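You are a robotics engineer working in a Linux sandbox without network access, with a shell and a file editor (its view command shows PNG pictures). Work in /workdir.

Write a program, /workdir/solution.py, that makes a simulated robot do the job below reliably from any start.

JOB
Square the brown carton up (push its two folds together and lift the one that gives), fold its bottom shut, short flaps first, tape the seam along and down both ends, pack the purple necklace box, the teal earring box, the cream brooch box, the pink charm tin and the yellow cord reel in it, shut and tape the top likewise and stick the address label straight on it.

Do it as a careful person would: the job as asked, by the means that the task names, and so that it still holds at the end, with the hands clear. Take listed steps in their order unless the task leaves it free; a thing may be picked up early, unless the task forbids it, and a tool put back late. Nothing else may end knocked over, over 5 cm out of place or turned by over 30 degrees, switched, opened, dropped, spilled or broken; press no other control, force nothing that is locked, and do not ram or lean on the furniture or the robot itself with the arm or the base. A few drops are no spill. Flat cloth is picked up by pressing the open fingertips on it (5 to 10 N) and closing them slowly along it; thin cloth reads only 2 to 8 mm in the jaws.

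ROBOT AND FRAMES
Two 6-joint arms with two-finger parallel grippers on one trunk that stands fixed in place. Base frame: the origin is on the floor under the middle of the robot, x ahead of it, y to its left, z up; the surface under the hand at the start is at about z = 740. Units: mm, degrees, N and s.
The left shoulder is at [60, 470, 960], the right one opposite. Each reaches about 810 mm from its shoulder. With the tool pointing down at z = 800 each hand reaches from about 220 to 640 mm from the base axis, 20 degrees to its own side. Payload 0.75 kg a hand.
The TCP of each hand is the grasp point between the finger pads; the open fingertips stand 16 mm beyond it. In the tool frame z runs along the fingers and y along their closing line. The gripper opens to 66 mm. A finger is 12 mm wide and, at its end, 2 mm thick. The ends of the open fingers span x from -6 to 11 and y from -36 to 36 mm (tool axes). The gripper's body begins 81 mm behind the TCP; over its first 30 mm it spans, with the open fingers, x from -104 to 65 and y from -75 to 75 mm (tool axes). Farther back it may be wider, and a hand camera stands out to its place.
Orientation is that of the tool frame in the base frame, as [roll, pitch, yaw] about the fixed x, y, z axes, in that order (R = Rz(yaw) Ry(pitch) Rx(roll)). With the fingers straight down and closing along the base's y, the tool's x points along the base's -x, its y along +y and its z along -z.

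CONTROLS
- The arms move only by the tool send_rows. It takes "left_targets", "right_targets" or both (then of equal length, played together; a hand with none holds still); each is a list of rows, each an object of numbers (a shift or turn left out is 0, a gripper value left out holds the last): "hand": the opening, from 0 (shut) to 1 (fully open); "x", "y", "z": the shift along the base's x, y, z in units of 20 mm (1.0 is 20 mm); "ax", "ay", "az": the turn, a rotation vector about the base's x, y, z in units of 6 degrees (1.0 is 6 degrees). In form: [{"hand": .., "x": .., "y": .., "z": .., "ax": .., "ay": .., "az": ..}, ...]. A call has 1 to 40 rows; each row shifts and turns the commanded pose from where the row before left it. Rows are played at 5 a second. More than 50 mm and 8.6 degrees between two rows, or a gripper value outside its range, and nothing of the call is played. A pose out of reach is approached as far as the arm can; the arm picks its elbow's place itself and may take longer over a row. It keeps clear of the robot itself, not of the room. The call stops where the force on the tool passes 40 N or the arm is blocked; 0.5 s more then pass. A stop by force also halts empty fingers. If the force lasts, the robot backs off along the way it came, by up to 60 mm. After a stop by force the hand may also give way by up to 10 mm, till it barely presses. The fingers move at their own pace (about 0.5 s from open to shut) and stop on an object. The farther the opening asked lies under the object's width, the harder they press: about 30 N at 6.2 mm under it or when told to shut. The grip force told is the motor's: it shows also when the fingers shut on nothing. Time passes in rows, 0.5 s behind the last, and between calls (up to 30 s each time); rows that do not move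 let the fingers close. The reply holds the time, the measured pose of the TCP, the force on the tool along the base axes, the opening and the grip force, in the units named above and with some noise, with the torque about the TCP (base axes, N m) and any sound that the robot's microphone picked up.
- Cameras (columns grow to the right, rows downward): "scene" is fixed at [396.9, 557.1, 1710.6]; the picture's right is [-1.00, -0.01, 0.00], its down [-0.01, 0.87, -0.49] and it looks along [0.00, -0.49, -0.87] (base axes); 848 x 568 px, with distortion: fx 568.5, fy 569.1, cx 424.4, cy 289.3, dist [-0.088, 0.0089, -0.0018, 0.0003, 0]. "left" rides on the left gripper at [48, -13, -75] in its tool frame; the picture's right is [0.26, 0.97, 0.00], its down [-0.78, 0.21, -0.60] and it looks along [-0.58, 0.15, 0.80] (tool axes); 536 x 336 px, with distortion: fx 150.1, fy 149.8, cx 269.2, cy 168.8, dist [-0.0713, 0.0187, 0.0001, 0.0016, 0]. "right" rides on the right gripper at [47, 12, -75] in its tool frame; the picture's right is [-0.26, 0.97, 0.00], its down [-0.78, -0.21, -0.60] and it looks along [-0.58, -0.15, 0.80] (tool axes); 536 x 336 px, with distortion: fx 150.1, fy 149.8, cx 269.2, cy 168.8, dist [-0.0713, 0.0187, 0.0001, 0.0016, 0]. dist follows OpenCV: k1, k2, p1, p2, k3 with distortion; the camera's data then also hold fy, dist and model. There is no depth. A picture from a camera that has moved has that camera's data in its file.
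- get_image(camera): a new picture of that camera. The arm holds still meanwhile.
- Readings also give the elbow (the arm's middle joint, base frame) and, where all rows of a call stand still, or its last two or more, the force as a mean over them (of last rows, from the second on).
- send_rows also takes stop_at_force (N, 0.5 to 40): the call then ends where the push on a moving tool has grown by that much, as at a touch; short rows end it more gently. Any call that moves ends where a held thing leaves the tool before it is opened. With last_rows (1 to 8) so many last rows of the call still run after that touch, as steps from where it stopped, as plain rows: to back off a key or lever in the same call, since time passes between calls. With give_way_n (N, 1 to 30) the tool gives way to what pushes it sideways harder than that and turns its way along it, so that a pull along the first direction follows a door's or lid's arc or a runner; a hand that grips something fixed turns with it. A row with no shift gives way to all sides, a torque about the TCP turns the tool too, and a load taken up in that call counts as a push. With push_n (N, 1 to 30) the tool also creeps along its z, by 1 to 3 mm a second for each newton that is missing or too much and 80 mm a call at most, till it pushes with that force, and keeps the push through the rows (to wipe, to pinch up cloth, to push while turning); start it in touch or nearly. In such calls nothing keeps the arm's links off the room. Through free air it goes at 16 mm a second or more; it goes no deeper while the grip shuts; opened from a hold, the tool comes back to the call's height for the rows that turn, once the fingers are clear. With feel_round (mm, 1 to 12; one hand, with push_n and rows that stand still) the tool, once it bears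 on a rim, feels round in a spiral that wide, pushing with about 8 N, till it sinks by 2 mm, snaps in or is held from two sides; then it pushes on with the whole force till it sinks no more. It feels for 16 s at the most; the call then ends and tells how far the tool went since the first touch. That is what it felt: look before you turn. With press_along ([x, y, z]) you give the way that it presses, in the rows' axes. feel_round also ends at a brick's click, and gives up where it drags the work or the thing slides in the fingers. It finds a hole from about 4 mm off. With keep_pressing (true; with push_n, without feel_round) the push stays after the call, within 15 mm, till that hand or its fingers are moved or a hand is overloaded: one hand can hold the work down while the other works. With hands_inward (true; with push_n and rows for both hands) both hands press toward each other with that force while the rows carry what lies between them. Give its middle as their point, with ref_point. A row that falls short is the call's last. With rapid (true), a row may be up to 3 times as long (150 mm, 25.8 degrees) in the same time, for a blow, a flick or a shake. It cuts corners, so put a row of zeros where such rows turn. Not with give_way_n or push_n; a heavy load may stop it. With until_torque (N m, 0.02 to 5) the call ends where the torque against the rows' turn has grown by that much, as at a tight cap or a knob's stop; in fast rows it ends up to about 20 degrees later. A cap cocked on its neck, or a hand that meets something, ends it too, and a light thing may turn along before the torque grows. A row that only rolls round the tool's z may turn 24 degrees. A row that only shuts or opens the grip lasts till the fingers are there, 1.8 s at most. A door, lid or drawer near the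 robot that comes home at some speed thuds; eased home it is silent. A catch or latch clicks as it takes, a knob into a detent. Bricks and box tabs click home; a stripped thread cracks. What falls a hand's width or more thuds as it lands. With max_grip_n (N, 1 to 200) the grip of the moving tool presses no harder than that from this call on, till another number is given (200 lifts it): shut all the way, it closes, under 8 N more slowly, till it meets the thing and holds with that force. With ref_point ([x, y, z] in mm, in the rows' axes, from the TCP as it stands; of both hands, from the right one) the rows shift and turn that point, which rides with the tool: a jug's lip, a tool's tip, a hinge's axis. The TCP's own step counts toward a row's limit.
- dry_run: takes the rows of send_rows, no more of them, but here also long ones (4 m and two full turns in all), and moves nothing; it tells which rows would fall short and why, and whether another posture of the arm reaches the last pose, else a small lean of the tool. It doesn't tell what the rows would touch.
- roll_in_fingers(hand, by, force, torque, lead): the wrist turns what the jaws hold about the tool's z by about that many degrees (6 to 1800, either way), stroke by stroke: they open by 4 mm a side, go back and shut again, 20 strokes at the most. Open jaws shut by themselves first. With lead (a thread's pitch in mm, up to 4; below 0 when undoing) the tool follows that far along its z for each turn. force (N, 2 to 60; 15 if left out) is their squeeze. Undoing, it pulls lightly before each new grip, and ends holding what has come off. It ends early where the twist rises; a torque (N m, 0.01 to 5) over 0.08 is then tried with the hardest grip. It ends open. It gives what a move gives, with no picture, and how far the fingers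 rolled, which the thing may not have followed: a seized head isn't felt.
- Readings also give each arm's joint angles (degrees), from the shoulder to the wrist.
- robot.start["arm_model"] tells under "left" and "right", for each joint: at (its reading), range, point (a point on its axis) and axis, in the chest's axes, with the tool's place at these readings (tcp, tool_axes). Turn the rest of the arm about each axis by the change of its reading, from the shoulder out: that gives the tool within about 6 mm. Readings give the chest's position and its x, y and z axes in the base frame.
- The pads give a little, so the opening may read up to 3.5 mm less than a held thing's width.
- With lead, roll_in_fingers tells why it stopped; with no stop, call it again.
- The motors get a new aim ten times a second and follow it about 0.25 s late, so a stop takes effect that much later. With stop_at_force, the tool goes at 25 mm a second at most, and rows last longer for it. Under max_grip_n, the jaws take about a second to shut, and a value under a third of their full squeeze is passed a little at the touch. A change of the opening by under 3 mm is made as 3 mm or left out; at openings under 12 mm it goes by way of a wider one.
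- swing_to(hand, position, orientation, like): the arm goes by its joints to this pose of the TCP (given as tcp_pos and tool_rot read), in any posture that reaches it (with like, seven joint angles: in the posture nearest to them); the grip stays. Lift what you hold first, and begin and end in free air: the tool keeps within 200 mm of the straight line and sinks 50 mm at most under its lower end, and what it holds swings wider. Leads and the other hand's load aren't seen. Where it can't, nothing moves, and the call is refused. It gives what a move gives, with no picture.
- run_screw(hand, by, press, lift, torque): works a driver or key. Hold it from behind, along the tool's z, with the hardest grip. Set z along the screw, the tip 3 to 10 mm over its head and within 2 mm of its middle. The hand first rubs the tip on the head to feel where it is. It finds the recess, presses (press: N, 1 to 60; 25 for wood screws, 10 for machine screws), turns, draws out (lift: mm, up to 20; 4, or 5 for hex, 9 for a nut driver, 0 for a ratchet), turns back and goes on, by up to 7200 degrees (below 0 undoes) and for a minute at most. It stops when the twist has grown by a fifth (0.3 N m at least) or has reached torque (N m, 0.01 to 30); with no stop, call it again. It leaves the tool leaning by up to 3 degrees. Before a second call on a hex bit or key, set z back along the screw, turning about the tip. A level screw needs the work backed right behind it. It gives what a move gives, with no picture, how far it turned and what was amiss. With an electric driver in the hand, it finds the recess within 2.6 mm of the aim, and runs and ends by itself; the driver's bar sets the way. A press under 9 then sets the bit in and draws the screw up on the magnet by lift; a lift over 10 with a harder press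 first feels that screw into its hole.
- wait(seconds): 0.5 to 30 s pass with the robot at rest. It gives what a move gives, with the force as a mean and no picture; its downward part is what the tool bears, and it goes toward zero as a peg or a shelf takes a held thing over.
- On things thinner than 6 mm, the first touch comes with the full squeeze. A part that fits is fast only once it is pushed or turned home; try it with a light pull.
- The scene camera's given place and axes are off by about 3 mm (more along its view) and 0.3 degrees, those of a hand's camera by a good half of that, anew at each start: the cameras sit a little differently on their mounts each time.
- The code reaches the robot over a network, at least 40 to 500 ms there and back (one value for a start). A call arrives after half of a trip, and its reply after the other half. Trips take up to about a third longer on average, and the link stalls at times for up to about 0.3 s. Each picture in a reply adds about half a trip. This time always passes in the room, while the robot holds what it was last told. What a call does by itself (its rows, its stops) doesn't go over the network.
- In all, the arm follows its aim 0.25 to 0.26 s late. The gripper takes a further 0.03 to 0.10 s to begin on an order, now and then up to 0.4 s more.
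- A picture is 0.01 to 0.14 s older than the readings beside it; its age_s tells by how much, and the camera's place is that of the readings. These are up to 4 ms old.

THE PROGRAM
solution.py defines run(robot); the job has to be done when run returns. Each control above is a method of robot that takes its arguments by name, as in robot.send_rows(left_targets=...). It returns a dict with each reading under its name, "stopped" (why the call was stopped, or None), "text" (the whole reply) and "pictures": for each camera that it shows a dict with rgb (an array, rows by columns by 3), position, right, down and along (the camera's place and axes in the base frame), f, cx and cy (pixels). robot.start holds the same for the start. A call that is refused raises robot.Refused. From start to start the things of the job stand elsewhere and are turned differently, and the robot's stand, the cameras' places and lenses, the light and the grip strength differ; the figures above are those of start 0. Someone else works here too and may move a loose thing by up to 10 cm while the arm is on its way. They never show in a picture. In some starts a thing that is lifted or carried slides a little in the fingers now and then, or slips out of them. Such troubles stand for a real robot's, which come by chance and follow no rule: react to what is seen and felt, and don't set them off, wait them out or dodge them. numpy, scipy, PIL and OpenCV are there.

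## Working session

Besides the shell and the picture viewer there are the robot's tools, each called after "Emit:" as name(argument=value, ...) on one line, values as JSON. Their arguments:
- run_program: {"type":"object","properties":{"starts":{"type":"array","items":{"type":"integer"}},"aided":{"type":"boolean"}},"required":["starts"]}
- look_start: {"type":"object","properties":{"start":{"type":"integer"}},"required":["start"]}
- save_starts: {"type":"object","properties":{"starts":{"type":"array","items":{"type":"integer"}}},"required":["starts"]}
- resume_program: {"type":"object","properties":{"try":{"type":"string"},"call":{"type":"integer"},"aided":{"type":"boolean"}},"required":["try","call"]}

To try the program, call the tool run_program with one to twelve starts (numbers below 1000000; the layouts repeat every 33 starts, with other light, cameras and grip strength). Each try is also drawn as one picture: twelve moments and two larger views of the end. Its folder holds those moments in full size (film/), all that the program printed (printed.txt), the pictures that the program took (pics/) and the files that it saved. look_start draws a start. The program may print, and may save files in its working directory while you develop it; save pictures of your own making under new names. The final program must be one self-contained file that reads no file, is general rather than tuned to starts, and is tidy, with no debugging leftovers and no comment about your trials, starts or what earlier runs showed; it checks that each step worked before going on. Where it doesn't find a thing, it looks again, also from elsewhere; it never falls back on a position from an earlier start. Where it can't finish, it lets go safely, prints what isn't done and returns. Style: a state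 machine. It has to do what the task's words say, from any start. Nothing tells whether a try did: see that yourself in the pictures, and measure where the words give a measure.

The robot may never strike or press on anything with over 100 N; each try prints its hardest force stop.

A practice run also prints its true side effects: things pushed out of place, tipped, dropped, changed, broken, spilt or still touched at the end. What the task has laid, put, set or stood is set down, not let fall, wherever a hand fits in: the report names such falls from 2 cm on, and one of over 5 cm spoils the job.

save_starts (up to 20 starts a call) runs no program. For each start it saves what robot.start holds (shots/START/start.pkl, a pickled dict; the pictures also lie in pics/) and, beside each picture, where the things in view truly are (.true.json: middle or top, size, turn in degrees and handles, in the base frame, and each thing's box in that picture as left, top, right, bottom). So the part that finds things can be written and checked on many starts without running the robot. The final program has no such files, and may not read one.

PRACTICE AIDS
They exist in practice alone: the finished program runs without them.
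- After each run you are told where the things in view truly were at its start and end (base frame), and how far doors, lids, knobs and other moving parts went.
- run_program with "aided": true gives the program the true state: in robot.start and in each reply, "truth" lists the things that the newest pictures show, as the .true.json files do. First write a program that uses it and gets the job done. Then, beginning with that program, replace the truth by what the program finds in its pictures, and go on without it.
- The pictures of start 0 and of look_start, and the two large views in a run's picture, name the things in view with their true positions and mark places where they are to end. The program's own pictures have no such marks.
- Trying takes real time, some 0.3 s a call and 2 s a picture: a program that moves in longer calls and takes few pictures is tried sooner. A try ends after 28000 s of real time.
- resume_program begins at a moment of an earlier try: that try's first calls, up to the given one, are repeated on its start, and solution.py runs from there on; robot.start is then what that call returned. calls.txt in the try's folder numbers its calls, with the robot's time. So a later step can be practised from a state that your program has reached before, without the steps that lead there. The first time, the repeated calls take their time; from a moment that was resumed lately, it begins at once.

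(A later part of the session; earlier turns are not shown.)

```bash
cd /workdir; sed -n 1,520p src/job.py
```

```text
from eyes import *

# ---------------------------------------------------------------- the job

PARK = {side: watching(side, (370, 0, 830), 380) for side in SIDE}
GAZES = (((330, 260, 1000), 50, -60, -120), ((240, 260, 1000), 30, 0, 60), ((300, 380, 1040), 38, 0, 0), ((420, 400, 950), 0, 0, 180),
         ((500, 280, 920), 45, -60, -120), ((300, 90, 1040), 32, 0, 0), ((510, 110, 910), 30, -90, 60), ((250, -30, 910), 50, 0, 0),
         ((250, 110, 910), 30, 90, 60), ((300, 60, 1000), 10, 0, 150))
WORK, SEAM = vec(368, -60), -34.0
FOLDING, PACKING = vec(350, -15), vec(360, 20)
SHUT = 84.0                      # short flaps that stand at less would jam the long ones
FLOOR = TABLE + 8
SLOTS = dict(zip(GOODS, ((28, 0, 0), (-29, 32, 0), (-29, -32, 0), (0, 28, 32), (0, -28, 30))))       # along, across, up
SLACK = 20.0                     # how much wider than the folds the fingertips come down
OPENING = ((15, 14, 23, 0), (25, 9, 23, 0), (35, 5, 26, 1), (45, 2, 30, 2), (60, 0, 37, 4), (80, 0, 44, 7),
           (100, 0, 47, 9))                                                                             # corner, squeeze, lean, lift
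LANDING = ((112, None, 48, 48), (124, None, 48, 48), (136, None, 48, 48), (124, 36, 48, 48), (114, 28, 45, 46),
           (106, 20, 41, 44), (100, 12, 37, 42), (96, 6, 35, 42), (92, 2.5, 35, 42))                   # corner, roll, leans
GUN_GRIP = place((-4, 0, 16), (-38, -17, -26), aim(leaning(-X, 40), x=X))
RIM = LENGTH / 2 + CARD + ROLLER_RADIUS          # from the carton's middle to the roller's on an end wall
FAR_SLANT, NEAR_SLANT = 205.0, 124.0
UNKNOWN = [block((235, 700), (-700, 540), (TABLE, 835)), block((0, 400), (-330, 250), (-100, 0), pose((665, 0, TABLE), rot(Y, -50)))]
MOST_TRIES = 6
PIN, DABS = ((33, 55), (33, 22), (33, 0)), (47, 28, 9, -9, -28, -47)      # along the label, and above it
TAPE_TRIES = ((0, 0), (0, 4), (14, 2), (-14, 2))         # how far off the seam, and how much harder


class Job:
    """The state machine. Each state does one step and names the next; check looks at the carton and finds what it needs."""

    def __init__(self, hands, eyes):
        self.hands, self.eyes, self.room, self.arm = hands, eyes, hands.room, hands.arm
        self.things = self.room.things
        self.state, self.stage = "survey", None
        self.tries, self.chosen = collections.Counter(), collections.Counter()
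        self.guesses = []                # how else the carton may lie, if the last step went wrong
        self.unseen = 0                  # how often in a row it was looked for in vain
        self.stuck = set()               # the ends whose flaps some tape holds down
        self.taped, self.doubted, self.packed = [], [], []
        self.homes = {}                  # where things were taken from
        self.aside = 0.0                 # how far off the seam the gun is led
        self.packing = PACKING
        self.stowing = self.pinched = self.label_place = None
        self.labelled = False

    def step(self):
        self.stage = self.state, len(self.taped), len(self.packed)
        self.tries[self.stage] += 1
        most = MOST_TRIES * (6 if self.state in ("check", "recover", "make_room") else 1)
        try:
            self.state = "give_up" if self.tries[self.stage] > most else getattr(self, self.state)()
        except (Trouble, np.linalg.LinAlgError) as trouble:
            print(f"{self.state}: {trouble}")
            self.state = {"give_up": "finish", "finish": None, "survey": "survey"}.get(self.state, "recover")

    def check(self):
        """Looks at the carton and names the step that it needs next."""
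        views = self.watch()
        carton = self.carton
        if not views:
            self.unseen += 1
            return "recover" if self.unseen < 3 else "give_up"
        self.guesses, self.unseen = [], 0
        if not carton.stands():
            return "stand_upright" if self.taped else "stand_up" if carton.corner > 55 else "make_room"
        end = upper(carton)
        if self.packed and carton.flaps[TOP, "left"] < 20: self.note("in", [round(self.eyes.coloured(views, n, self.things[n].T), 2) for n in self.packed[-1:]])
        if end in self.taped and end not in self.doubted and self.label_place is None and not self.eyes.tape_on(views, carton):
            self.taped.remove(end)
            self.doubted.append(end)
        if end in self.taped:
            if end == BOTTOM:
                return "flip"
            if self.label_place is not None:
                self.label_place = self.eyes.label_on(views, self.label_place)
            return "fetch_label" if self.label_place is None else "finish" if self.labelled else "smooth_label"
        short, long = (sorted(carton.flaps[end, wall] for wall in pair) for pair in (SHORT, LONG))
        off, askew = gap(carton.T, self.station())
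        if long[1] >= 25:
            return "fold_long" if long[0] < 25 else "line_up" if off > 15 or askew > 3 else "fetch_gun"
        if (off > 25 or askew > 8) and self.tries["drag", len(self.taped), len(self.packed)] < 3 and (end == BOTTOM or short[0] < 25):
            return "drag"
        if end == TOP and len(self.packed) < len(GOODS):
            return "spread" if long[1] > -45 else "take_goods"
        return "fold_short" if short[0] < SHUT else "fold_long"

    def station(self):
        """The pose at which the standing carton is best worked on, as its flaps stand."""
        carton, end = self.carton, upper(self.carton)
        short, long = ([carton.flaps[end, wall] for wall in pair] for pair in (SHORT, LONG))
        if max(long) >= 25 or end == BOTTOM and min(short) >= SHUT:
            place, seam = WORK, SEAM
        else:
            place, seam = (self.packing, SEAM) if end == TOP else (FOLDING, 90)
        return pose((*place, carton.T[2, 3]), rot(Z, wrap(seam - heading(carton.T[:3, 0]), 180)) @ carton.T[:3, :3])

    def recover(self):
        """Stops pressing, lets go of the carton, draws both hands back and goes on with what they still hold."""
        hands = self.hands
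        for side, arm in self.arm.items():
            if arm.load and arm.jaws < 12:
                arm.load, arm.weight = None, 0.0
            if not arm.load and arm.squeeze > 5 and not (side == "right" and self.pinched is not None):
                hands.grip(**{side: min(arm.jaws + 25, OPEN)}, max_grip_n=200)
        hands.move(push={side: 0 * Z for side in SIDE}, least=3)
        for side, arm in self.arm.items():
            for _ in range(2):
                ways = [shifted(arm.goal, way * 35) for way in (unit(Z - arm.goal[:3, 2] + 1e-6), Z, -arm.goal[:3, 2], Y * SIDE[side])]
                way, room = best(ways, lambda T: self.rate({side: [T]}), 5)
                if room > -100:
                    hands.move(**{side: way}, step=8)
        self.see()
        if self.arm["left"].load:
            return "stow_goods" if self.stowing and self.tries[self.stage] % 3 and gap(self.carton.T, self.station())[0] < 30 else "shift_goods"
        return "return_gun" if self.arm["right"].load else "check" if self.pinched is None else "lay_label"

    def give_up(self):
        """Puts back what the hands hold."""
        if self.arm["right"].load:
            self.return_gun()
        if self.arm["left"].load:
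            self.set_down(self.homes[self.arm["left"].load.name])
        return "finish"

    def finish(self):
        """Says what is not done, and leaves the hands open and clear."""
        undone = ["taping the bottom"] * (BOTTOM not in self.taped) + [f"packing the {name}" for name in GOODS if name not in self.packed]
        undone += ["taping the top"] * (TOP not in self.taped) + ["sticking the label on"] * (not self.labelled)
        print("Not done: " + ", ".join(undone) + "." if undone else "The carton is packed, taped and labelled.")
        self.hands.travel(**PARK, jaws={side: OPEN for side in SIDE if not self.arm[side].load})
        return None

    @property
    def carton(self):
        return self.things["carton"]

    def expect(self, T=None, corner=None, **flaps):
        """Notes what has become of the carton."""
        self.guesses += [self.carton] * (T is not None)
        self.things["carton"] = carton = self.carton.copy(T, corner)
        carton.flaps.update({(upper(carton), wall): angle for wall, angle in flaps.items()})

    def goals(self, *sides):
        return {side: self.arm[side].goal for side in sides or SIDE}

    def rate(self, ways, but=(), opening=None):
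        return self.room.rate(ways, but, opening)

    def choose(self, choices, rate, enough):
        """The first choice that leaves enough room, or else most; one that this step has tried before counts for less."""
        k, room = best(range(len(choices)), lambda k: min(rate(choices[k]), enough) - 5 * self.chosen[self.stage, k], enough)
        self.note("chose", k, room)
        self.chosen[self.stage, k] += 1
        return choices[k]

    def see(self):
        """Looks at the carton from where the hands are. Gives the pictures if they show it."""
        views = self.eyes.look("scene", *SIDE)
        carton = self.eyes.carton(views, [self.carton] + self.guesses, upper(self.carton) not in self.stuck)
        if carton:
            self.things["carton"] = carton
        return carton and views

    def watch(self):
        """Both hands stand back and look at the carton, from elsewhere if they don't see it."""
        middle = self.carton.T[:3, 3] * [1, 1, 0] + Z * min(self.carton.T[2, 3] + 30, 860)
        for target in (middle, vec(400, -20, 840), vec(460, -20, 800)):
            poses = {side: watching(side, target) for side in SIDE}
            if self.rate(together([poses])) > 0:
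                self.hands.travel(**poses, jaws={side: 0 for side in SIDE})
                if views := self.see():
                    return views
        print("The carton is not where it was.")
        return not self.taped and self.eyes.find("carton", self.eyes.look("scene", *SIDE)) and self.see()

    def approach(self, poses, opening):
        self.hands.travel(**poses, jaws={side: opening for side in poses})
        self.still_standing()

    def still_standing(self):
        """Makes sure, just before the hands close in, that the carton is where it was seen."""
        carton = self.eyes.carton(self.eyes.look("scene", *SIDE), [self.carton], False) or self.carton
        off, askew = gap(carton.T, self.carton.T)
        if off > 12 or askew > 5:
            self.things["carton"] = carton
            raise Trouble("the carton has been moved")
        return carton

    def sight(self, side, name, hover):
        """Looks at a thing from close by, again if it is not where it was, and with both hands from afar if it is gone."""
        thing = self.things[name]
        for _ in range(3):
            before = thing.T
            if self.rate({side: [T := hover(thing)]}) > -10:
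                self.hands.travel(**{side: T}, jaws={side: OPEN})
                if self.eyes.thing(name, "scene", side):
                    if np.linalg.norm(before[:3, 3] - thing.T[:3, 3]) < 20:
                        return thing
                    continue
            self.hands.travel(**{side: gaze(side, *GAZES[0]), other(side): PARK[other(side)]}, jaws={side: 0})
            self.eyes.thing(name, "scene", *SIDE)
        raise Trouble(f"the {name} is not to be found")

    def still_there(self, side, thing):
        """Makes sure, just before a hand closes in, that a thing lies where it was seen."""
        before = thing.T
        seen = self.eyes.thing(thing.name, "scene", side) or self.tries[self.stage] > 2
        if not seen or np.linalg.norm(before[:3, 3] - thing.T[:3, 3]) > 7:
            raise Trouble(f"the {thing.name} has been moved")
        thing.T = before

    def still_holding(self, side):
        if self.arm[side].jaws < 12:
            raise Trouble(f"the {self.arm[side].load.name} has slipped out")

    def seize(self, width, *sides, **options):
        """Shuts the jaws, and makes sure that they hold something of a width."""
        self.hands.grip(**{side: 0 for side in sides}, **options)
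        if not all(max(width - 6, 1) < self.arm[side].jaws < width + 4 for side in sides):
            raise Trouble("the jaws have missed, and read " + " and ".join(f"{self.arm[side].jaws:.0f} mm" for side in sides))

    def overlook(self, side, thing):
        """A pose from which a hand sees a thing from close by."""
        p = thing.T[:3, 3]
        ways = [(rot(Z, turn) @ level(shoulder(side) - p), lean) for lean in (10, 25, 40) for turn in (0, 90 * SIDE[side], -90 * SIDE[side])]
        poses = [place(Z * 150, p, aim(leaning(way, lean), x=-way * sign)) for way, lean in ways for sign in (1, -1)]
        return best(poses, lambda T: self.rate({side: [T]}, (), OPEN), 15)[0]

    def survey(self):
        """Both hands look at the table from many poses, to learn where they truly are and where the things lie."""
        views, again = [], self.tries[self.stage] - 1
        self.things.clear()
        self.things["unknown"] = Thing("unknown", np.eye(4), UNKNOWN)
        for k in range(len(GAZES)):
            poses = {side: shifted(gaze(side, *GAZES[k - late]), Z * 12 * again) for side, late in zip(SIDE, (0, len(GAZES) // 2))}
            self.hands.travel(**poses, jaws={side: 0 for side in SIDE})
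            views += self.eyes.look(*SIDE, *["scene"] * (k in (2, 7)))
        del self.things["unknown"]
        if missing := self.eyes.survey(views):
            raise Trouble("not found: " + ", ".join(missing))
        return "check"

    # ------------------------------------------------------------ squaring up

    def room_at_folds(self, carton):
        """How much room the hands have to get under the folds of the lying carton."""
        poses = hooks(carton, (23, 23), SLACK, {side: p[2] - 2 for side, p in folds(carton).items()})
        return self.rate(together([lifted(poses, 60), poses]), ("table", "carton"), OPEN)

    def make_room(self):
        """Slides the flat carton to where both folds can be got at, unless they can be where it lies."""
        carton, room = self.carton, self.room_at_folds(self.carton)
        if room >= 3 or carton.corner > 12 or self.tries[self.stage] > 3 + 2 * self.tries["square", 0, 0]:
            return "square"
        middle, yaw = carton.T[:3, 3], heading(carton.T[:3, 0])
        places = [shifted(turn_about(middle, Z, turn - yaw) @ carton.T, vec(x, y, middle[2]) - middle)
                  for x in range(380, 520, 20) for y in range(-110, 50, 10) for turn in range(60, 121, 10)]
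        places.sort(key=lambda T: np.dot(gap(carton.T, T), (1, 3)))

        def rate(T):
            moved = carton.copy(T)
            space = self.room.space(moved.boxes(), ("carton",))
            return space - 100 if space < 8 else self.room_at_folds(moved)

        goal, most = best(places, rate, 9)
        self.note("room", room, most, goal[:2, 3], heading(goal[:3, 0]))
        if most < room + 3:
            return "square"
        self.slide(goal, middle * [1, 1, 0] + Z * (TABLE + 10), level(carton.T[:3, 0]) * 110, 40)
        return "check"

    def slide(self, goal, middle, apart, above):
        """Both hands press on the carton, to either side of its middle, and slide it over the table."""
        hands = self.hands
        moves = [blend(self.carton.T, goal, s) @ inv(self.carton.T) for s in np.linspace(0, 1, 6)]

        def ways(choice):
            out = {}
            for side, (lean, roll) in zip(SIDE, choice):
                way = apart * SIDE[side]
                T = fingertips(middle + way, aim(leaning(way, lean), x=-way) @ rot(Z, roll))
                out[side] = [shifted(T, Z * above)] + [M @ T for M in moves]
            return out

        stances = [(lean, roll) for lean in (7, 15, 23) for roll in (0, 90, -90)]
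        left, right = ([stance for stance in stances if self.rate({side: ways((stance, stance))[side]}, ("carton", "table"), 20) > 6] or stances[-3:]
                       for side in SIDE)
        choice, room = best([(a, b) for a in left for b in right], lambda choice: self.rate(ways(choice), ("carton", "table"), 20), 8)
        self.note(choice, room)
        poses = ways(choice)
        self.approach(ends(poses, 0), 20)
        self.expect(goal)
        hands.move(**ends(poses, 1), step=8, rest=0)
        hands.move(push={side: -Z * 14 for side in SIDE}, least=3)
        hands.move(**{side: way[2:] for side, way in poses.items()}, step=8, turn=3)
        last = ends(poses, -1)
        hands.move(**{side: shifted(T, np.clip((T - self.arm[side].at)[:3, 3], -12, 12) * [1, 1, 0]) for side, T in last.items()}, step=4)
        hands.move(**lifted(last, 12), push={side: 0 * Z for side in SIDE}, step=4, rest=0)
        hands.move(**lifted(last, above), step=12)

    def square(self):
        """Pushes the two folds together, lifts them as they give, bends the tube past square and lays it down."""
        hands, flat = self.hands, self.carton
        along = level(flat.T[:3, 0])
        inward = {side: -along * SIDE[side] for side in SIDE}

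        def edges():
            return {side: apply(self.arm[side].at, EDGE) for side in SIDE}

        def squeeze(force, down=0):
            return {side: inward[side] * force - Z * down * (side == "left") for side in SIDE}

        def hooked(tube):
            apart, wanted = (np.linalg.norm(both["left"] - both["right"]) for both in (edges(), folds(tube)))
            if apart < wanted - 18:
                raise Trouble("a hand has slipped off its fold")

        ajar = flat.corner > 8
        rise = {"left": 0.0, "right": WIDTH * sind(flat.corner) * ajar}
        start = hooks(flat, (23, 23), SLACK, {side: TABLE + rise[side] for side in SIDE})
        self.approach(lifted(start, 50), OPEN)
        hands.free(**lifted(start, 18), step=12)
        hands.touch(-Z, 20, **lifted({"left": start["left"]} if ajar else start, 8))
        table = {side: edges()["left" if ajar else side][2] for side in SIDE}
        if max(table.values()) > TABLE + 9:
            raise Trouble("a hand has come down on something")
        height = table["right"] + max(2.5, rise["right"] - 3)
        hands.move(left=shifted(self.arm["left"].at, -Z * 1.5), right=hooks(flat, (23, 23), SLACK, {side: height for side in SIDE})["right"], step=4)
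        for _ in range(4):
            off = 0.6 * (height - edges()["right"][2])
            hands.move(right=shifted(self.arm["right"].goal, inward["right"] * SLACK / 5 + Z * off), step=3, rest=2)
            self.note(edges(), [round(np.linalg.norm(arm.force)) for arm in self.arm.values()])
        hands.move(push=squeeze(5 if ajar else 12, 3), least=4)
        self.note(edges(), [round(np.linalg.norm(arm.force)) for arm in self.arm.values()])
        toward = -level(flat.T[:3, 2])
        for force in () if ajar else (16, 20, 24):
            hands.move(left=shifted(self.arm["left"].goal, toward * 3), right=shifted(self.arm["right"].goal, toward * 3 + Z * 5),
                       push=squeeze(force, 3), least=4)
        self.note("pinched", table, edges(), [round(np.linalg.norm(arm.force)) for arm in self.arm.values()])
        hooked(flat)
        self.guesses += [lying(apply(flat.T, (-LENGTH / 2 + WIDTH * cosd(flat.corner) / 2, 0, 0)), along, corner, 0) for corner in (2, 20, 40)]
        floor = np.mean(list(table.values())) - 1.5
        middle = sum(edges().values()) / 2

        def raised(corner, lift=0.0):
            tube = lying(Z * (floor + lift), along, corner, even_roll(corner))
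            return tube.copy(shifted(tube.T, (middle - tube.T[:3, 3]) * [1, 1, 0]))

        for corner, force, lean, lift in [step for step in OPENING if step[0] > flat.corner]:
            hands.move(**hooks(raised(corner, lift), (lean, lean), -5), push=squeeze(force), step=6, turn=3, rest=0)
            hooked(raised(corner))

        def landing(crease):
            tubes = [lying(vec(*crease, floor + 6 * (corner > 110)), Y, corner, roll or even_roll(corner)) for corner, roll, *_ in LANDING]
            return tubes, [hooks(tube, step[2:], -5) for tube, step in zip(tubes, LANDING)]

        def rate(crease):
            tubes, poses = landing(crease)
            away = {side: shifted(T, Y * SIDE[side] * 20) for side, T in poses[-1].items()}
            return min(self.room.space(tubes[-1].boxes(), ("carton",)) - 10, self.rate(together(poses[2::3] + [away]), ("table", "carton"), OPEN))

        crease, _ = best([(x, y) for y in range(-140, -250, -15) for x in (470, 490, 450)], rate, 10)
        tubes, poses = landing(crease)
        here, there = raised(100, 9), lying(vec(*crease, floor + 9), Y, 100, even_roll(100))
        carry = [hooks(here.copy(blend(here.T, there.T, s)), (47, 47), -5) for s in np.linspace(0, 1, 6)]
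        self.guesses += [lying(vec(*crease, TABLE + CARD), Y, corner, 0) for corner in (20, 45, 65, 120)]
        self.things["carton"] = lying(vec(*crease, TABLE + CARD), Y, 85, 0)
        hands.move(**together(carry + poses[:3]), step=6, turn=3, rest=15)
        hands.move(**together(poses[3:]), step=6, turn=3)
        hands.move(left=shifted(self.arm["left"].goal, Y * 20), step=4)
        hands.move(left=shifted(self.arm["left"].goal, Z * 80), right=shifted(self.arm["right"].goal, -Y * 45), step=6)
        return "check"

    def upend(self, end, among, goals, staggers):
        """Takes the lying carton by two flaps at the end that faces the robot, and stands it with that end up."""
        hands, carton = self.hands, self.carton
        walls = {side: carton.facing(Y * SIDE[side], among) for side in SIDE}
        up = max((sign * axis for axis in np.eye(3)[:2] for sign in (1, -1)), key=lambda axis: carton.T[2, :3] @ axis)

        def grips(carton, pitch, stagger, depth=18):
            way = carton.T[:3, :3] @ up
            flaps = {side: carton.flap(end, wall, 0) for side, wall in walls.items()}
            return {side: pose(apply(F, Z * (FLAP - depth)) + way * stagger * SIDE[side], aim(-F[:3, 2] * cosd(pitch) - way * sind(pitch), x=-way))
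                    for side, F in flaps.items()}

        def plan(goal, pitch, stagger):
            path = tumble(carton.copy(corner=90), goal)
            grip, R = grips(carton, pitch, stagger), aim(-Z, x=-goal[:3, :3] @ up)
            leave = [{side: pose(T[:3, 3], R) for side, T in grips(path[-1], 0, stagger, depth).items()} for depth in (10, -30)]
            return [{side: backed(T, 45) for side, T in grip.items()}, grip], [grips(step, pitch, stagger) for step in path], leave

        def rate(choice):
            space = self.room.space(carton.copy(choice[0]).boxes(), ("carton",))
            return space - 100 if space < 10 else self.rate(together(sum(plan(*choice), [])), ("carton",), 40)

        choice = self.choose([(goal, pitch, stagger) for goal in goals for stagger in staggers for pitch in (30, 26, 34, 22)], rate, 12)
        (near, grip), way, leave = plan(*choice)
        self.approach(near, 40)
        hands.free(**grip, step=10)
        self.seize(CARD, *SIDE)
        self.expect(choice[0], 90)
        hands.move(**together(way[:-1]), step=12, turn=4, rest=0)
        hands.move(**way[-1], step=4)
        hands.grip(left=30, right=30)
        hands.move(**together(leave), step=10, turn=5)

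    def stand_up(self):
        self.upend(BOTTOM, SHORT, [standing(FOLDING, 90, BOTTOM)], [0])
        return "check"

    # ------------------------------------------------------------ folding

    def fold(self, choices, singly, jointly, force, but):
        """Bends two facing flaps in: one by one, with the other hand bracing the carton, and then both on together."""
        hands, carton = self.hands, self.carton
        end = upper(carton)

        def at(choice, angle, out=0.0, up=0.0):
            poses = {}
            for side, (wall, leans, aside, x) in choice.items():
                outward = carton.wall(wall)[:3, 1]
                R = aim(rot(outward, aside) @ leaning(outward, np.interp(angle, *leans)), x=x)
                radius = np.interp(angle, (0, 25, 45, 90, 165), (44, 46, 52, 48, 40))
                T = on_flap(carton, wall, angle, radius, R) if angle >= 0 else shifted(on_flap(carton, wall, angle, FLAP, R), -Z * (FLAP - radius))
                poses[side] = shifted(T, outward * out + Z * up)
            return poses

        def bend(sides, start, stop, force, **options):
            poses = together([at(choice, angle) for angle in np.linspace(start, stop, 2 + round(abs(stop - start)) // 12)])
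            hands.move(**{side: poses[side] for side in sides}, **options,
                       push={side: -carton.flap(end, choice[side][0], stop)[:3, 1] * force for side in sides})

        def rate(choice):
            poses = [at(choice, first, 28, 55), at(choice, first, 20)] + [at(choice, angle) for angle in np.linspace(first, jointly or singly, 6)]
            return min(self.rate(together(poses), but, 0), self.rate(together([at(choice, 0, 12, -50)]), but, 0))

        first = min(0, *(carton.flaps[end, wall] for wall, *_ in choices[0].values()))
        choice = self.choose(choices, rate, 5 if jointly else 8)
        self.approach(at(choice, first, 28, 55), 0)
        hands.free(**at(choice, first, 20), step=12)
        if first < -10:
            bend(SIDE, first, -10, 1, step=8, rest=0)
        for side in SIDE:
            brace = other(side)
            hands.move(**{side: at(choice, 0, 12)[side], brace: at(choice, 0, 12, -50)[brace]}, step=12, rest=0)
            hands.move(**{side: at(choice, 0)[side], brace: at(choice, 0, 1, -50)[brace]}, step=6, rest=0)
            bend([side], 0, 35, force / 2, step=6, rest=0)
            bend([side], 35, singly, force, step=8, rest=5 if jointly else 15 if first > -10 else 35)
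            bend([side], singly, 20, 0, step=14, rest=0)
            hands.move(**{side: at(choice, 0, 12)[side], brace: at(choice, 0, 12, -50)[brace]}, step=12, rest=0)
        if jointly:
            hands.move(**at(choice, 0, 12), step=12, rest=0)
            bend(SIDE, 20, 90, force / 2, step=8, rest=0)
            bend(SIDE, 90, jointly, force, step=8, rest=30)
            bend(SIDE, jointly, 50, 0, step=12, rest=0)
        hands.move(**at(choice, 0, 20, 50))

    def fold_short(self):
        """Bends both short flaps far in, so that they come to rest shut."""
        carton = self.carton
        walls = {side: carton.facing(vec(-0.5, 1, 0) * SIDE[side], SHORT) for side in SIDE}
        crease = np.cross(Z, carton.wall(walls["left"])[:3, 1])
        crease *= np.sign(crease @ -X)
        leans = (90, 140, 175), (15, 0, -6)
        self.fold([{"left": (walls["left"], leans, left, crease * a), "right": (walls["right"], leans, right, crease * b)}
                   for right in (4, -4, 15, -15, 25, -25) for left in (4, -4) for a in (1, -1) for b in (1, -1)],
                  88, 165, 3, SHORT + GOODS)
        self.expect(**{wall: 90.0 for wall in SHORT})
        return "check"

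    def drag(self):
        """Takes the open carton by a flap that stands upright, and drags it to where it is worked on next."""
        hands, carton = self.hands, self.carton
        end, goal = upper(carton), self.station()

        def way(choice):
            side, wall, lean = choice
            F = carton.flap(end, wall)
            crease = np.cross(Z, level(F[:3, 1]))
            grip = pose(apply(F, Z * (FLAP - 15)), aim(leaning(crease, lean), x=-crease))
            poses = [blend(shifted(carton.T, Z), shifted(goal, Z), s) @ inv(carton.T) @ grip for s in np.linspace(0, 1, 10)]
            return [shifted(grip, Z * 50), grip] + poses + [shifted(poses[-1], Z * 45)]

        walls = sorted((wall for wall in WALLS if abs(carton.flaps[end, wall]) < 25), key=lambda wall: carton.wall(wall)[0, 3])
        if not walls:
            raise Trouble("the carton has no flap to be taken by")
        choice = self.choose([(side, wall, lean) for wall in walls for side in ("right", "left") for lean in (0, -10, -20, 10, 20)],
                             lambda choice: self.rate({choice[0]: way(choice)}, ("carton",) + GOODS, 40), 10)
        side, poses = choice[0], way(choice)
        self.approach({side: poses[0]}, 40)
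        hands.free(**{side: poses[1]}, step=10)
        self.seize(CARD, side)
        self.guesses += [carton.copy(blend(carton.T, goal, s)) for s in (0.33, 0.67)]
        self.expect(goal)
        hands.move(**{side: poses[2:-1]}, step=10, turn=4)
        hands.grip(**{side: 40})
        hands.move(**{side: poses[-1]})
        return "check"

    def fold_long(self):
        """Folds both long flaps down on the short ones; they spring half open again."""
        carton = self.carton
        walls = {side: carton.facing(Y * SIDE[side], LONG) for side in SIDE}
        toward = -seam_frame(carton)[:3, 0]
        leans = (0, 90), (20, 35)
        self.fold([{"left": (walls["left"], leans, left, toward), "right": (walls["right"], leans, right, toward)}
                   for left in (0, -10, -18, 10) for right in (0, 12, -12)],
                  96, None, 4.5 if upper(carton) == BOTTOM else 6, ("carton",) + GOODS)
        self.expect(**{wall: 45.0 for wall in LONG})
        return "check"

    def line_up(self):
        """Slides the shut carton to where the gun can reach both its ends."""
        seam = seam_frame(self.carton)
        self.slide(self.station(), seam[:3, 3], seam[:3, 1] * 52, 60)
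        return "check"

    # ------------------------------------------------------------ taping

    def fetch_gun(self):
```

```bash
cd /workdir; sed -n 520,940p src/job.py
```

```text
    def fetch_gun(self):
        """The right hand takes the tape gun by its handle, close to the roll."""
        hands, arm = self.hands, self.arm["right"]
        gun = self.sight("right", "gun", lambda gun: shifted(gun.T @ GUN_GRIP, Z * 130))
        home = self.choose([gun.T @ pose(Y * aside) for aside in (0, 5, -5, 10, -10, 15, -15)],
                           lambda T: self.rate({"right": [T @ GUN_GRIP]}, ("gun", "table"), OPEN), 7)
        grip = home @ GUN_GRIP
        hands.travel(right=shifted(grip, Z * 70), jaws={"right": OPEN})
        self.still_there("right", gun)
        hands.free(right=shifted(grip, Z * 12), step=12, within=4)
        hands.touch(-Z, 21, right=shifted(grip, Z * 6))
        hands.move(right=shifted(arm.at, Z * 1.5), step=4)
        self.seize(24, "right")
        self.homes.setdefault("gun", home)
        arm.load, arm.hold = gun, inv(arm.at) @ home
        hands.move(right=shifted(arm.goal, Z * 40), step=8, rest=0)
        arm.weight = 4.0
        hands.move(right=shifted(arm.goal, Z * 120), step=12)
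        if not self.eyes.held("right"):
            raise Trouble("the gun does not sit right in the hand")
        return "hold_flaps"

    def press(self, T, above):
        """The left hand comes down on the carton and stays there, pressing."""
        self.hands.travel(left=shifted(T, Z * above), jaws={"left": OPEN})
        self.hands.move(left=T, step=8, rest=0)
        self.hands.move(push={"left": -Z * 20}, least=3)

    def let_up(self):
        self.hands.move(left=shifted(self.arm["left"].goal, Z * 25), push={"left": 0 * Z}, step=10)

    def hold_flaps(self):
        """The left hand presses both long flaps shut."""
        poses = [seam_frame(self.carton) @ fingertips((-60, 0, 0), aim(leaning(-X, lean), x=X)) for lean in (25, 30, 35)]
        self.press(best(poses, lambda T: self.rate({"left": [shifted(T, Z * 85), T]}, ("carton",), OPEN), 4)[0], 85)
        self.expect(**{wall: 90.0 for wall in LONG})
        self.things["carton"] = self.still_standing()
        self.aside = 0.0
        return "tape_far_end"

    def roll(self, *way, along=0.0, down=0.0, step=4, **options):
        """Takes the gun's roller through places by the seam, pressing so; tells how often tape was heard to come off."""
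        hands, seam = self.hands, seam_frame(self.carton) @ pose(Y * self.aside)
        before = hands.heard["rip"]
        hands.move(right=[gun_pose(seam, *place) @ inv(self.arm["right"].hold) for place in way] or None,
                   push={"right": seam[:3, 0] * along - Z * down}, step=step, turn=3, **options)
        self.still_holding("right")
        if along or down: self.note("roll", way[-1:], along, down, "rips", hands.heard["rip"] - before, "F", np.linalg.norm(self.arm["right"].force))
        return hands.heard["rip"] - before

    def tape_far_end(self):
        """Sticks the tape's end on the far wall and brings it up over the edge."""
        self.hands.travel(right=gun_pose(seam_frame(self.carton), RIM + 30, 40, 190) @ inv(self.arm["right"].hold), step=25)
        self.eyes.held("right")
        for self.aside, more in TAPE_TRIES:
            force = 17 + more
            self.roll((RIM + 25, 0, FAR_SLANT), (RIM + 25, -38, FAR_SLANT), step=12, rest=0)
            heard = self.roll((RIM, -38, FAR_SLANT), along=-force, least=6)
            if heard + self.roll((RIM, -10, FAR_SLANT), along=-force, step=3):
                break
        else:
            raise Trouble("the tape does not stick to the far wall")
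        self.roll((RIM, 2, FAR_SLANT), along=-force)
        self.roll((RIM - 10, 10, FAR_SLANT), least=4)
        self.eyes.held("right")
        self.roll((RIM + 2, 10, 192), (RIM - 6, 19, 188), (LENGTH / 2, 20, 183), (LENGTH / 2 - 6, 16, 175), rest=0)
        return "tape_seam"

    def lay(self, start, end):
        """Rolls along a stretch of the seam, again if need be, till the tape is heard to stick all the way."""
        slant = lambda along: np.interp(along, (-100, 100), (150, 172))
        wanted, heard, middle = round((start - end) / 20) - 1, 0, self.aside
        for aside in (0, 12, -12):
            self.aside = middle + aside
            self.roll((start, 16, slant(start)), step=12, rest=0)
            heard += self.roll((start, ROLLER_RADIUS, slant(start)), down=10, least=2)
            heard += self.roll((end, ROLLER_RADIUS, slant(end)), down=10, step=3.4)
            if heard >= wanted:
                return
            self.roll((end, 20, slant(end)))
        raise Trouble("the tape does not stick along the seam")

    def tape_seam(self):
        """Tapes the far half of the seam, moves the holding hand aside and tapes the near half."""
        self.lay(LENGTH / 2 - 6, 22)
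        self.stuck.add(upper(self.carton))
        self.let_up()
        self.press(seam_frame(self.carton) @ fingertips((0, 56, 0), aim(leaning(Y, 37), x=-Y)), 25)
        self.eyes.held("right")
        self.lay(22, 10 - LENGTH / 2)
        return "tape_near_end"

    def tape_near_end(self):
        """Rolls the tape down the near wall and draws the gun away till the tape parts."""
        self.roll((10 - LENGTH / 2, 15, 138), least=2)
        self.eyes.held("right")
        self.roll((6 - RIM, 16, 132), (-RIM - 4, 8, NEAR_SLANT), rest=0)
        middle = self.aside
        for aside, more in TAPE_TRIES:
            self.aside, force = middle + aside, 13 + more
            self.roll((-RIM - 5, -6, NEAR_SLANT), rest=0)
            heard = self.roll((-RIM, -6, NEAR_SLANT), along=force, least=5)
            if heard + self.roll((-RIM, -46, NEAR_SLANT), along=force, step=3):
                break
            self.roll((-RIM - 8, -46, NEAR_SLANT))
        else:
            raise Trouble("the tape does not stick to the near wall")
        self.roll((-RIM - 25, -25, 132), step=6, rest=0)
        self.roll((-RIM - 30, 20, 142), (-RIM - 10, 60, 155), step=12)
        self.let_up()
        self.taped.append(upper(self.carton))
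        return "return_gun"

    def return_gun(self):
        """Lays the gun down where it was taken from."""
        hands, arm = self.hands, self.arm["right"]
        home = self.homes["gun"]
        hands.travel(left=PARK["left"], right=shifted(home @ GUN_GRIP, Z * 80), step=25)
        self.eyes.held("right")
        down = home @ GUN_GRIP
        hands.free(right=shifted(down, Z * 30), step=12, within=4)
        arm.weight = 2.0
        hands.touch(-Z, 24, right=shifted(down, Z * 9))
        hands.move(right=shifted(arm.at, Z * 1.5), step=4)
        arm.load.T, arm.load, arm.weight = home, None, 0.0
        hands.grip(right=OPEN)
        hands.move(right=shifted(arm.goal, Z * 130))
        if self.eyes.thing("gun", "scene", "right") and np.dot(gap(self.things["gun"].T, home), (1, 2)) < 40:
            del self.homes["gun"]
        return "check"

    # ------------------------------------------------------------ packing

    def flip(self):
        """Clasps the carton between both hands, turns it straight and lays it on its far end, with its open top toward the robot."""
        hands, carton = self.hands, self.carton
        askew = heading(seam_frame(carton)[:3, 0])
        turning = [carton.copy(turn_about(carton.T[:3, 3], Z, -askew * s) @ carton.T) for s in np.linspace(0, 1, 5)]

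        def plan(place, along):
            grips = [clasp(step, tilt, along) for step, tilt in zip(turning, (30, 24, 16, 8, 4))]
            path = tumble(turning[-1], pose((*place, 0), rot(Y, 90) @ turning[-1].T[:3, :3]))
            return grips, carried(grips[-1], turning[-1], path), path[-1]

        def rate(choice):
            grips, poses, laid = plan(*choice)
            poses = [withdrawn(grips[0], 28)] + grips[::2] + poses + [withdrawn(poses[-1], 20)]
            return min(self.room.space(laid.boxes(), ("carton",)), self.rate(together(poses), ("carton",), 40))

        choices = [((x, y), along) for along in (0, -10, -18) for x in (465, 455, 445) for y in (0, -20, 20, -40)]
        grips, poses, laid = plan(*self.choose(choices, rate, 8))
        self.approach(withdrawn(grips[0], 28), 40)
        hands.free(**withdrawn(grips[0], 9), step=10)
        hands.move(**grips[0], step=4, rest=0)
        hands.move(push=squeezing(grips[0], 7), least=3, rest=0)
        self.guesses += turning[2::2]
        self.expect(laid.T)
        hands.move(**together(grips[1:]), push=squeezing(grips[-1], 13), step=10, turn=4)
        hands.move(**together(poses[:-1]), step=10, turn=4, rest=0)
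        hands.move(**poses[-1], step=4)
        hands.move(**withdrawn(poses[-1], 20), push=squeezing(poses[-1], 0), step=4)
        return "check"

    def stand_upright(self):
        places = [PACKING + by for by in ((0, 0), (-8, 8), (0, -15), (0, -30), (0, -45), (0, -60), (0, -75))]
        self.upend(TOP, LONG, [standing(place, SEAM + 180 * (self.carton.T[2, 0] < 0), TOP) for place in places], [-55, -70, 55])
        self.packing = self.carton.T[:2, 3]
        return "check"

    def spread(self):
        """Bends both long flaps far outward, so that they stay open wide enough for the hand."""
        hands, carton = self.hands, self.carton
        walls = {side: carton.facing(Y * SIDE[side], LONG) for side in SIDE}
        outward = {side: carton.wall(wall)[:3, 1] for side, wall in walls.items()}

        def at(out, up, lean=25):
            return {side: fingertips(apply(carton.flap(TOP, wall, 0), (0, out, up)), aim(leaning(outward[side], lean), x=-seam_frame(carton)[:3, 0]))
                    for side, wall in walls.items()}

        def arc(start, end):
            return [at(55 * sind(a) - 3 * cosd(a), 55 * cosd(a) + 3 * sind(a), np.interp(a, (45, 100), (22, 10))) for a in np.linspace(start, end, 6)]

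        self.approach(at(-26, 110), 0)
        hands.free(**at(-26, 60), step=12)
        hands.move(**together([at(0, 54), at(37, 41)]), step=6, push={side: way * 4 for side, way in outward.items()}, rest=0)
        hands.move(**together(arc(45, 118)), step=8, push={side: -Z * 4 for side in SIDE}, rest=35)
        hands.move(**together(arc(118, 55)), step=12, push={side: 0 * Z for side in SIDE}, rest=0)
        hands.move(**lifted(self.goals(), 70))
        self.expect(**{wall: -66.0 for wall in LONG})
        return "check"

    def pick(self, thing, grip):
        """The left hand takes one of the goods and lifts it."""
        hands, arm = self.hands, self.arm["left"]
        hands.travel(left=shifted(grip, Z * 55), jaws={"left": OPEN})
        self.still_there("left", thing)
        hands.free(left=shifted(grip, Z * 22), step=12)
        hands.move(left=grip, step=6)
        if arm.at[2, 3] > grip[2, 3] + 6:
            raise Trouble(f"a finger has come down on the {thing.name}")
        self.seize(2 * thing.parts[0].half[np.abs(grip[:3, 1] @ thing.T[:3, :2]).argmax()], "left", max_grip_n=14, rest=6)
        self.homes[thing.name] = thing.T
        arm.opening, arm.load, arm.hold = arm.jaws, thing, inv(arm.at) @ thing.T
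        hands.move(left=shifted(grip, Z * 55), step=12)
        self.still_holding("left")

    def put(self, way, opening):
        """The left hand takes what it holds down along some poses, lets go and comes back."""
        hands, arm = self.hands, self.arm["left"]
        hands.move(left=way[0], step=12)
        hands.free(left=way[1], step=12)
        hands.move(left=way[2:], step=7)
        if arm.at[2, 3] > way[-1][2, 3] + 10:
            raise Trouble(f"the {arm.load.name} does not go down")
        arm.load.T, arm.load = arm.at @ arm.hold, None
        hands.grip(left=opening, max_grip_n=200)
        hands.move(left=way[::-1], step=12)

    def set_down(self, T):
        arm = self.arm["left"]
        self.hands.travel(left=shifted(T @ inv(arm.hold), Z * 56), step=35)
        self.still_holding("left")
        self.eyes.held("left")
        self.put([shifted(T @ inv(arm.hold), Z * up) for up in (56, 23, 1)], OPEN)

    def way_in(self, name, tilt, sign):
        """The poses that take one of the goods to its place in the carton, clear of where the short flaps will swing."""
        seam, (along, across, up) = seam_frame(self.carton), SLOTS[name]
        tip = FLOOR + up + 2 * SHAPES[name][0].half[2] - 8 - seam[2, 3]
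        R = aim(-Z, x=Y * sign) @ rot(Y, tilt)
        return [seam @ fingertips((along * share, across, max(tip, z)), R) for share, z in ((0.4, 55), (0.4, 15), (0.4, -15), (1, -40), (1, -99))]

    def take_goods(self):
        """Picks up the next of the goods, with a grip that leaves room to set it down in the carton."""
        name = GOODS[len(self.packed)]
        thing = self.sight("left", name, lambda thing: self.overlook("left", thing))
        half = thing.parts[0].half

        def grip(yaw, tilt):
            return thing.T @ fingertips(Z * (half[2] - 10), rot(Z, yaw) @ aim(-Z, x=X) @ rot(Y, tilt))

        yaws = range(0, 360, 30) if thing.parts[0].drum else (0, 180)
        taking = {(yaw, tilt): self.room_to_take(thing, grip(yaw, tilt)) for yaw in yaws for tilt in (0, 10, -10)}
        if max(taking.values()) < 3:
            if np.all(np.abs(apply(inv(self.carton.T), thing.T[:3, 3])) < (LENGTH / 2, WIDTH / 2, HEIGHT / 2)):
                self.packed.append(name)
                return "check"
            return self.bring_near(thing)
        putting = {(tilt, sign): self.rate({"left": self.way_in(name, tilt, sign)}, GOODS + ("bottom flap", "table"), 2 * half[1] + 8) + 3
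                   for tilt in (0, 10, -10) for sign in (1, -1)}
        yaw, tilt, sign = self.choose([(yaw, tilt, sign) for tilt, sign in putting for yaw in yaws],
                                      lambda choice: min(taking[choice[:2]], putting[choice[1:]]), 8)
        self.stowing = tilt, sign, inv(grip(yaw, tilt)) @ thing.T
        self.pick(thing, grip(yaw, tilt))
        return "stow_goods"

    def stow_goods(self):
        """Sets what the left hand holds down in the carton."""
        arm, (tilt, sign, meant) = self.arm["left"], self.stowing
        name = arm.load.name
        self.hands.travel(left=self.way_in(name, tilt, sign)[0], step=35)
        self.still_standing()
        self.eyes.held("left")
        self.still_holding("left")
        if gap(meant, arm.hold)[0] > 15 or meant[:3, 2] @ arm.hold[:3, 2] < cosd(15):
            return "shift_goods"
        slip = (meant - arm.hold)[:3, 3] * [1, 0, 1]
        self.put([T @ pose(slip) for T in self.way_in(name, tilt, sign)], 2 * SHAPES[name][0].half[1] + 8)
        self.packed.append(name)
        return "check"

    def room_to_take(self, thing, grip):
        return self.rate({"left": [shifted(grip, Z * 55), grip]}, (thing.name, "board", "table"), OPEN)

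    def bring_near(self, thing):
        """Takes one of the goods that lies too far off with the hand leaning back, and sets it down within reach."""
        box, middle = thing.parts[0], thing.T[:3, 3]
        back = level(shoulder("left") - middle)
        turns = range(0, 360, 30) if box.drum else range(0, 360, 90 if 2 * box.half[0] < 58 else 180)
        grips = []
        for lean, turn, along in itertools.product((15, 20, 25, 30, 35), turns, (0, 25, -25) if box.half[0] > 50 else (0,)):
            R = aim(leaning(back, lean), x=rot(Z, turn) @ thing.T[:3, 0])
            if abs(R[2, 1]) < sind(23):
                grips.append(fingertips(apply(thing.T, (along, 0, box.half[2] - 11 - 10 * abs(R[2, 1]))), R))
        grip, room = best(sorted(grips, key=lambda T: abs(T[2, 1])), lambda T: self.room_to_take(thing, T), 4)
        if room < -4:
            raise Trouble(f"the {thing.name} lies out of reach")

        def spot(x, y):
            T = pose((x, y, 0), thing.T[:3, :3])
            ground = self.room.ground(box.moved(T))
            return ground and shifted(T, Z * (ground + box.half[2]))

        def rate(T):
            moved = T @ inv(thing.T)
            return min(self.room.space([box.moved(T)], (thing.name, "board")) - 15, self.room_to_take(thing, moved @ grip),
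                       max(self.room_to_take(thing, T @ fingertips(Z * (box.half[2] - 10), aim(-Z, x=X * sign))) for sign in (1, -1)))

        spots = [T for x in range(320, 560, 30) for y in range(200, 480, 30) if (T := spot(x, y)) is not None]
        goal, space = best(sorted(spots, key=lambda T: gap(T, thing.T)[0]), rate, 15)
        self.note("bring near", thing.name, grip[2, :3], room, goal[:3, 3], space)
        self.stowing = None
        self.pick(thing, grip)
        self.homes[thing.name] = goal
        return "shift_goods"

    def shift_goods(self):
        """Sets what the left hand holds down on the table, to take it anew."""
        self.set_down(self.homes[self.arm["left"].load.name])
        return "check"

    # ------------------------------------------------------------ labelling

    def fetch_label(self):
        """Pinches the end of the label that stands out from the feeder, and peels it off."""
        hands = self.hands
        label = self.sight("right", "label", lambda label: self.overlook("right", label))

        def way(choice):
            under = label.T @ scooping(*choice, 0, 7)
            grip = label.T @ scooping(*choice, choice[0], SCOOP / 2)
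            return ([backed(under, 45), under] + [label.T @ scooping(*choice, bend) for bend in np.linspace(0, choice[0], 4)]
                    + [grip, shifted(grip, label.T[:3, :3] @ vec(-8, 0, 20)), shifted(grip, Z * 90)])

        choices = [(pitch, slant, sign) for slants in ((-25, -35, -15, -45, 0, -55), (25, 45)) for pitch in (45, 50, 55, 62, 70)
                   for slant in slants for sign in (-1, 1)]
        choice = self.choose(choices, lambda choice: self.rate({"right": way(choice)}, ("label", "feeder"), SCOOP), 6)
        near, *scoop, grip, peeled, up = way(choice)
        hands.travel(right=near, jaws={"right": SCOOP})
        self.still_there("right", label)
        hands.free(right=backed(scoop[0], 25), step=10)
        hands.move(right=scoop[0], step=6)
        hands.move(right=scoop[1:], step=3)
        hands.move(right=grip, jaws={"right": 0}, step=2.5, rest=0, in_step=True)
        hands.grip(right=0)
        hands.move(right=[peeled, up], step=6)
        if self.eyes.coloured(self.eyes.look("right"), "label", label.T) > 0.35:
            raise Trouble("the label is still on the feeder")
        self.pinched, self.labelled = inv(pinch(*choice[1:])), False
        return "lay_label"

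    def dabbing(self, side, place, points, boxes=()):
        """A stance in which a hand reaches some points over the label past some boxes, and the room that it has."""
        stances = [(toward, lean, sign) for toward in (0, 45, -45, 180, 135, -135) for lean in (22, 30, 15) for sign in (1, -1)]
        boxes = self.room.boxes(("carton", "label")) + list(boxes)
        return best(stances, lambda stance: self.room.rate({side: [place @ dab(*point, *stance) for point in points]}, (), 36, boxes), 6)

    def label_turned(self, droop):
        """Measures how the label sits between the fingers, and tells by how much it has turned there."""
        arm, before = self.arm["right"], self.pinched
        if (T := self.eyes.hanging(self.eyes.look("scene", "left"), arm.at @ before, droop)) is not None:
            self.pinched = inv(arm.at) @ T
        return gap(before, self.pinched)[1]

    def lay_label(self):
        """Lets the label's hanging end touch the carton, straight along the seam, and lowers the rest."""
        hands, arm, seam = self.hands, self.arm["right"], seam_frame(self.carton)

        def way(place):
            return [place @ T @ inv(self.pinched) for T in (shifted(laying(70), Z * 40), *map(laying, (70, 55, 40, 24)))]

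        def rate(place):
            room = self.rate({"right": way(place)}, ("label",), 0)
            return room if room < -100 else min(room, self.dabbing("left", place, PIN, body(arm, arm.solve(way(place)[-1])))[1])

        places = [seam @ pose(Y * 26 * side, rot(Z, turn)) for side, turn in ((1, 180), (-1, 180), (0, 90), (1, 0), (-1, 0))]
        place, room = best(places, rate, 4)
        self.note((inv(seam) @ place)[:2, 3], room)
        hands.travel(right=way(place)[0], step=25, but=("label",))
        self.still_standing()
        patient = self.tries[self.stage] < 4
        if self.label_turned(12) > 8 and patient:
            return "lay_label"
        poses = way(place)
        for T in poses[1:]:
            hands.free(right=T, step=6)
        if self.label_turned(-14) > 5 and patient:
            hands.move(right=poses[::-1], step=8)
            return "lay_label"
        self.label_place = place
        return "pin_label"

    def pin_label(self):
        """The left hand pins the label's far end down while the right lets go."""
        hands, arm, place = self.hands, self.arm["right"], self.label_place
        stance = self.dabbing("left", place, PIN, body(arm))[0]
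        above, near, on = (place @ dab(*point, *stance) for point in PIN)
        hands.travel(left=above, jaws={"left": 36}, but=("label",))
        hands.free(left=near, step=10)
        hands.move(left=on, step=4, rest=0)
        self.pinched = None
        hands.move(push={"left": -Z * 14}, least=4)
        hands.move(right=shifted(arm.goal, Z * 3), jaws={"right": 16}, rest=4)
        hands.move(right=[shifted(arm.goal, place[:3, :3] @ by) for by in ((-20, 0, 3), (-45, 0, 10), (-55, 0, 40))], step=4)
        hands.move(left=shifted(self.arm["left"].goal, Z * 50), push={"left": 0 * Z}, step=10)
        return "check"

    def smooth_label(self):
        """A hand dabs the label down from end to end; wiping would drag the carton."""
        hands, points = self.hands, [(along, up) for along in (DABS[0], DABS[-1]) for up in (0, 45)]
        stances = {side: self.dabbing(side, self.label_place, points, body(self.arm[other(side)])) for side in SIDE}
        side = self.choose(("left", "right"), lambda side: stances[side][1], 6)

        def on(along, up):
            return self.label_place @ dab(along, up, *stances[side][0])

        self.approach({side: on(DABS[0], 45)}, 36)
        for along in DABS:
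            hands.move(**{side: [on(along, 12), on(along, 0)]}, step=10, rest=0)
            hands.move(push={side: -Z * 12}, least=3)
            hands.move(**{side: on(along, 12)}, push={side: 0 * Z}, step=6, rest=0)
        hands.move(**{side: on(DABS[-1], 45)}, step=10)
        self.labelled = True
        return "check"


def run(robot):
    hands = Mover(robot)
    job = Job(hands, Eyes(hands))
    while job.state:
        job.step()
```

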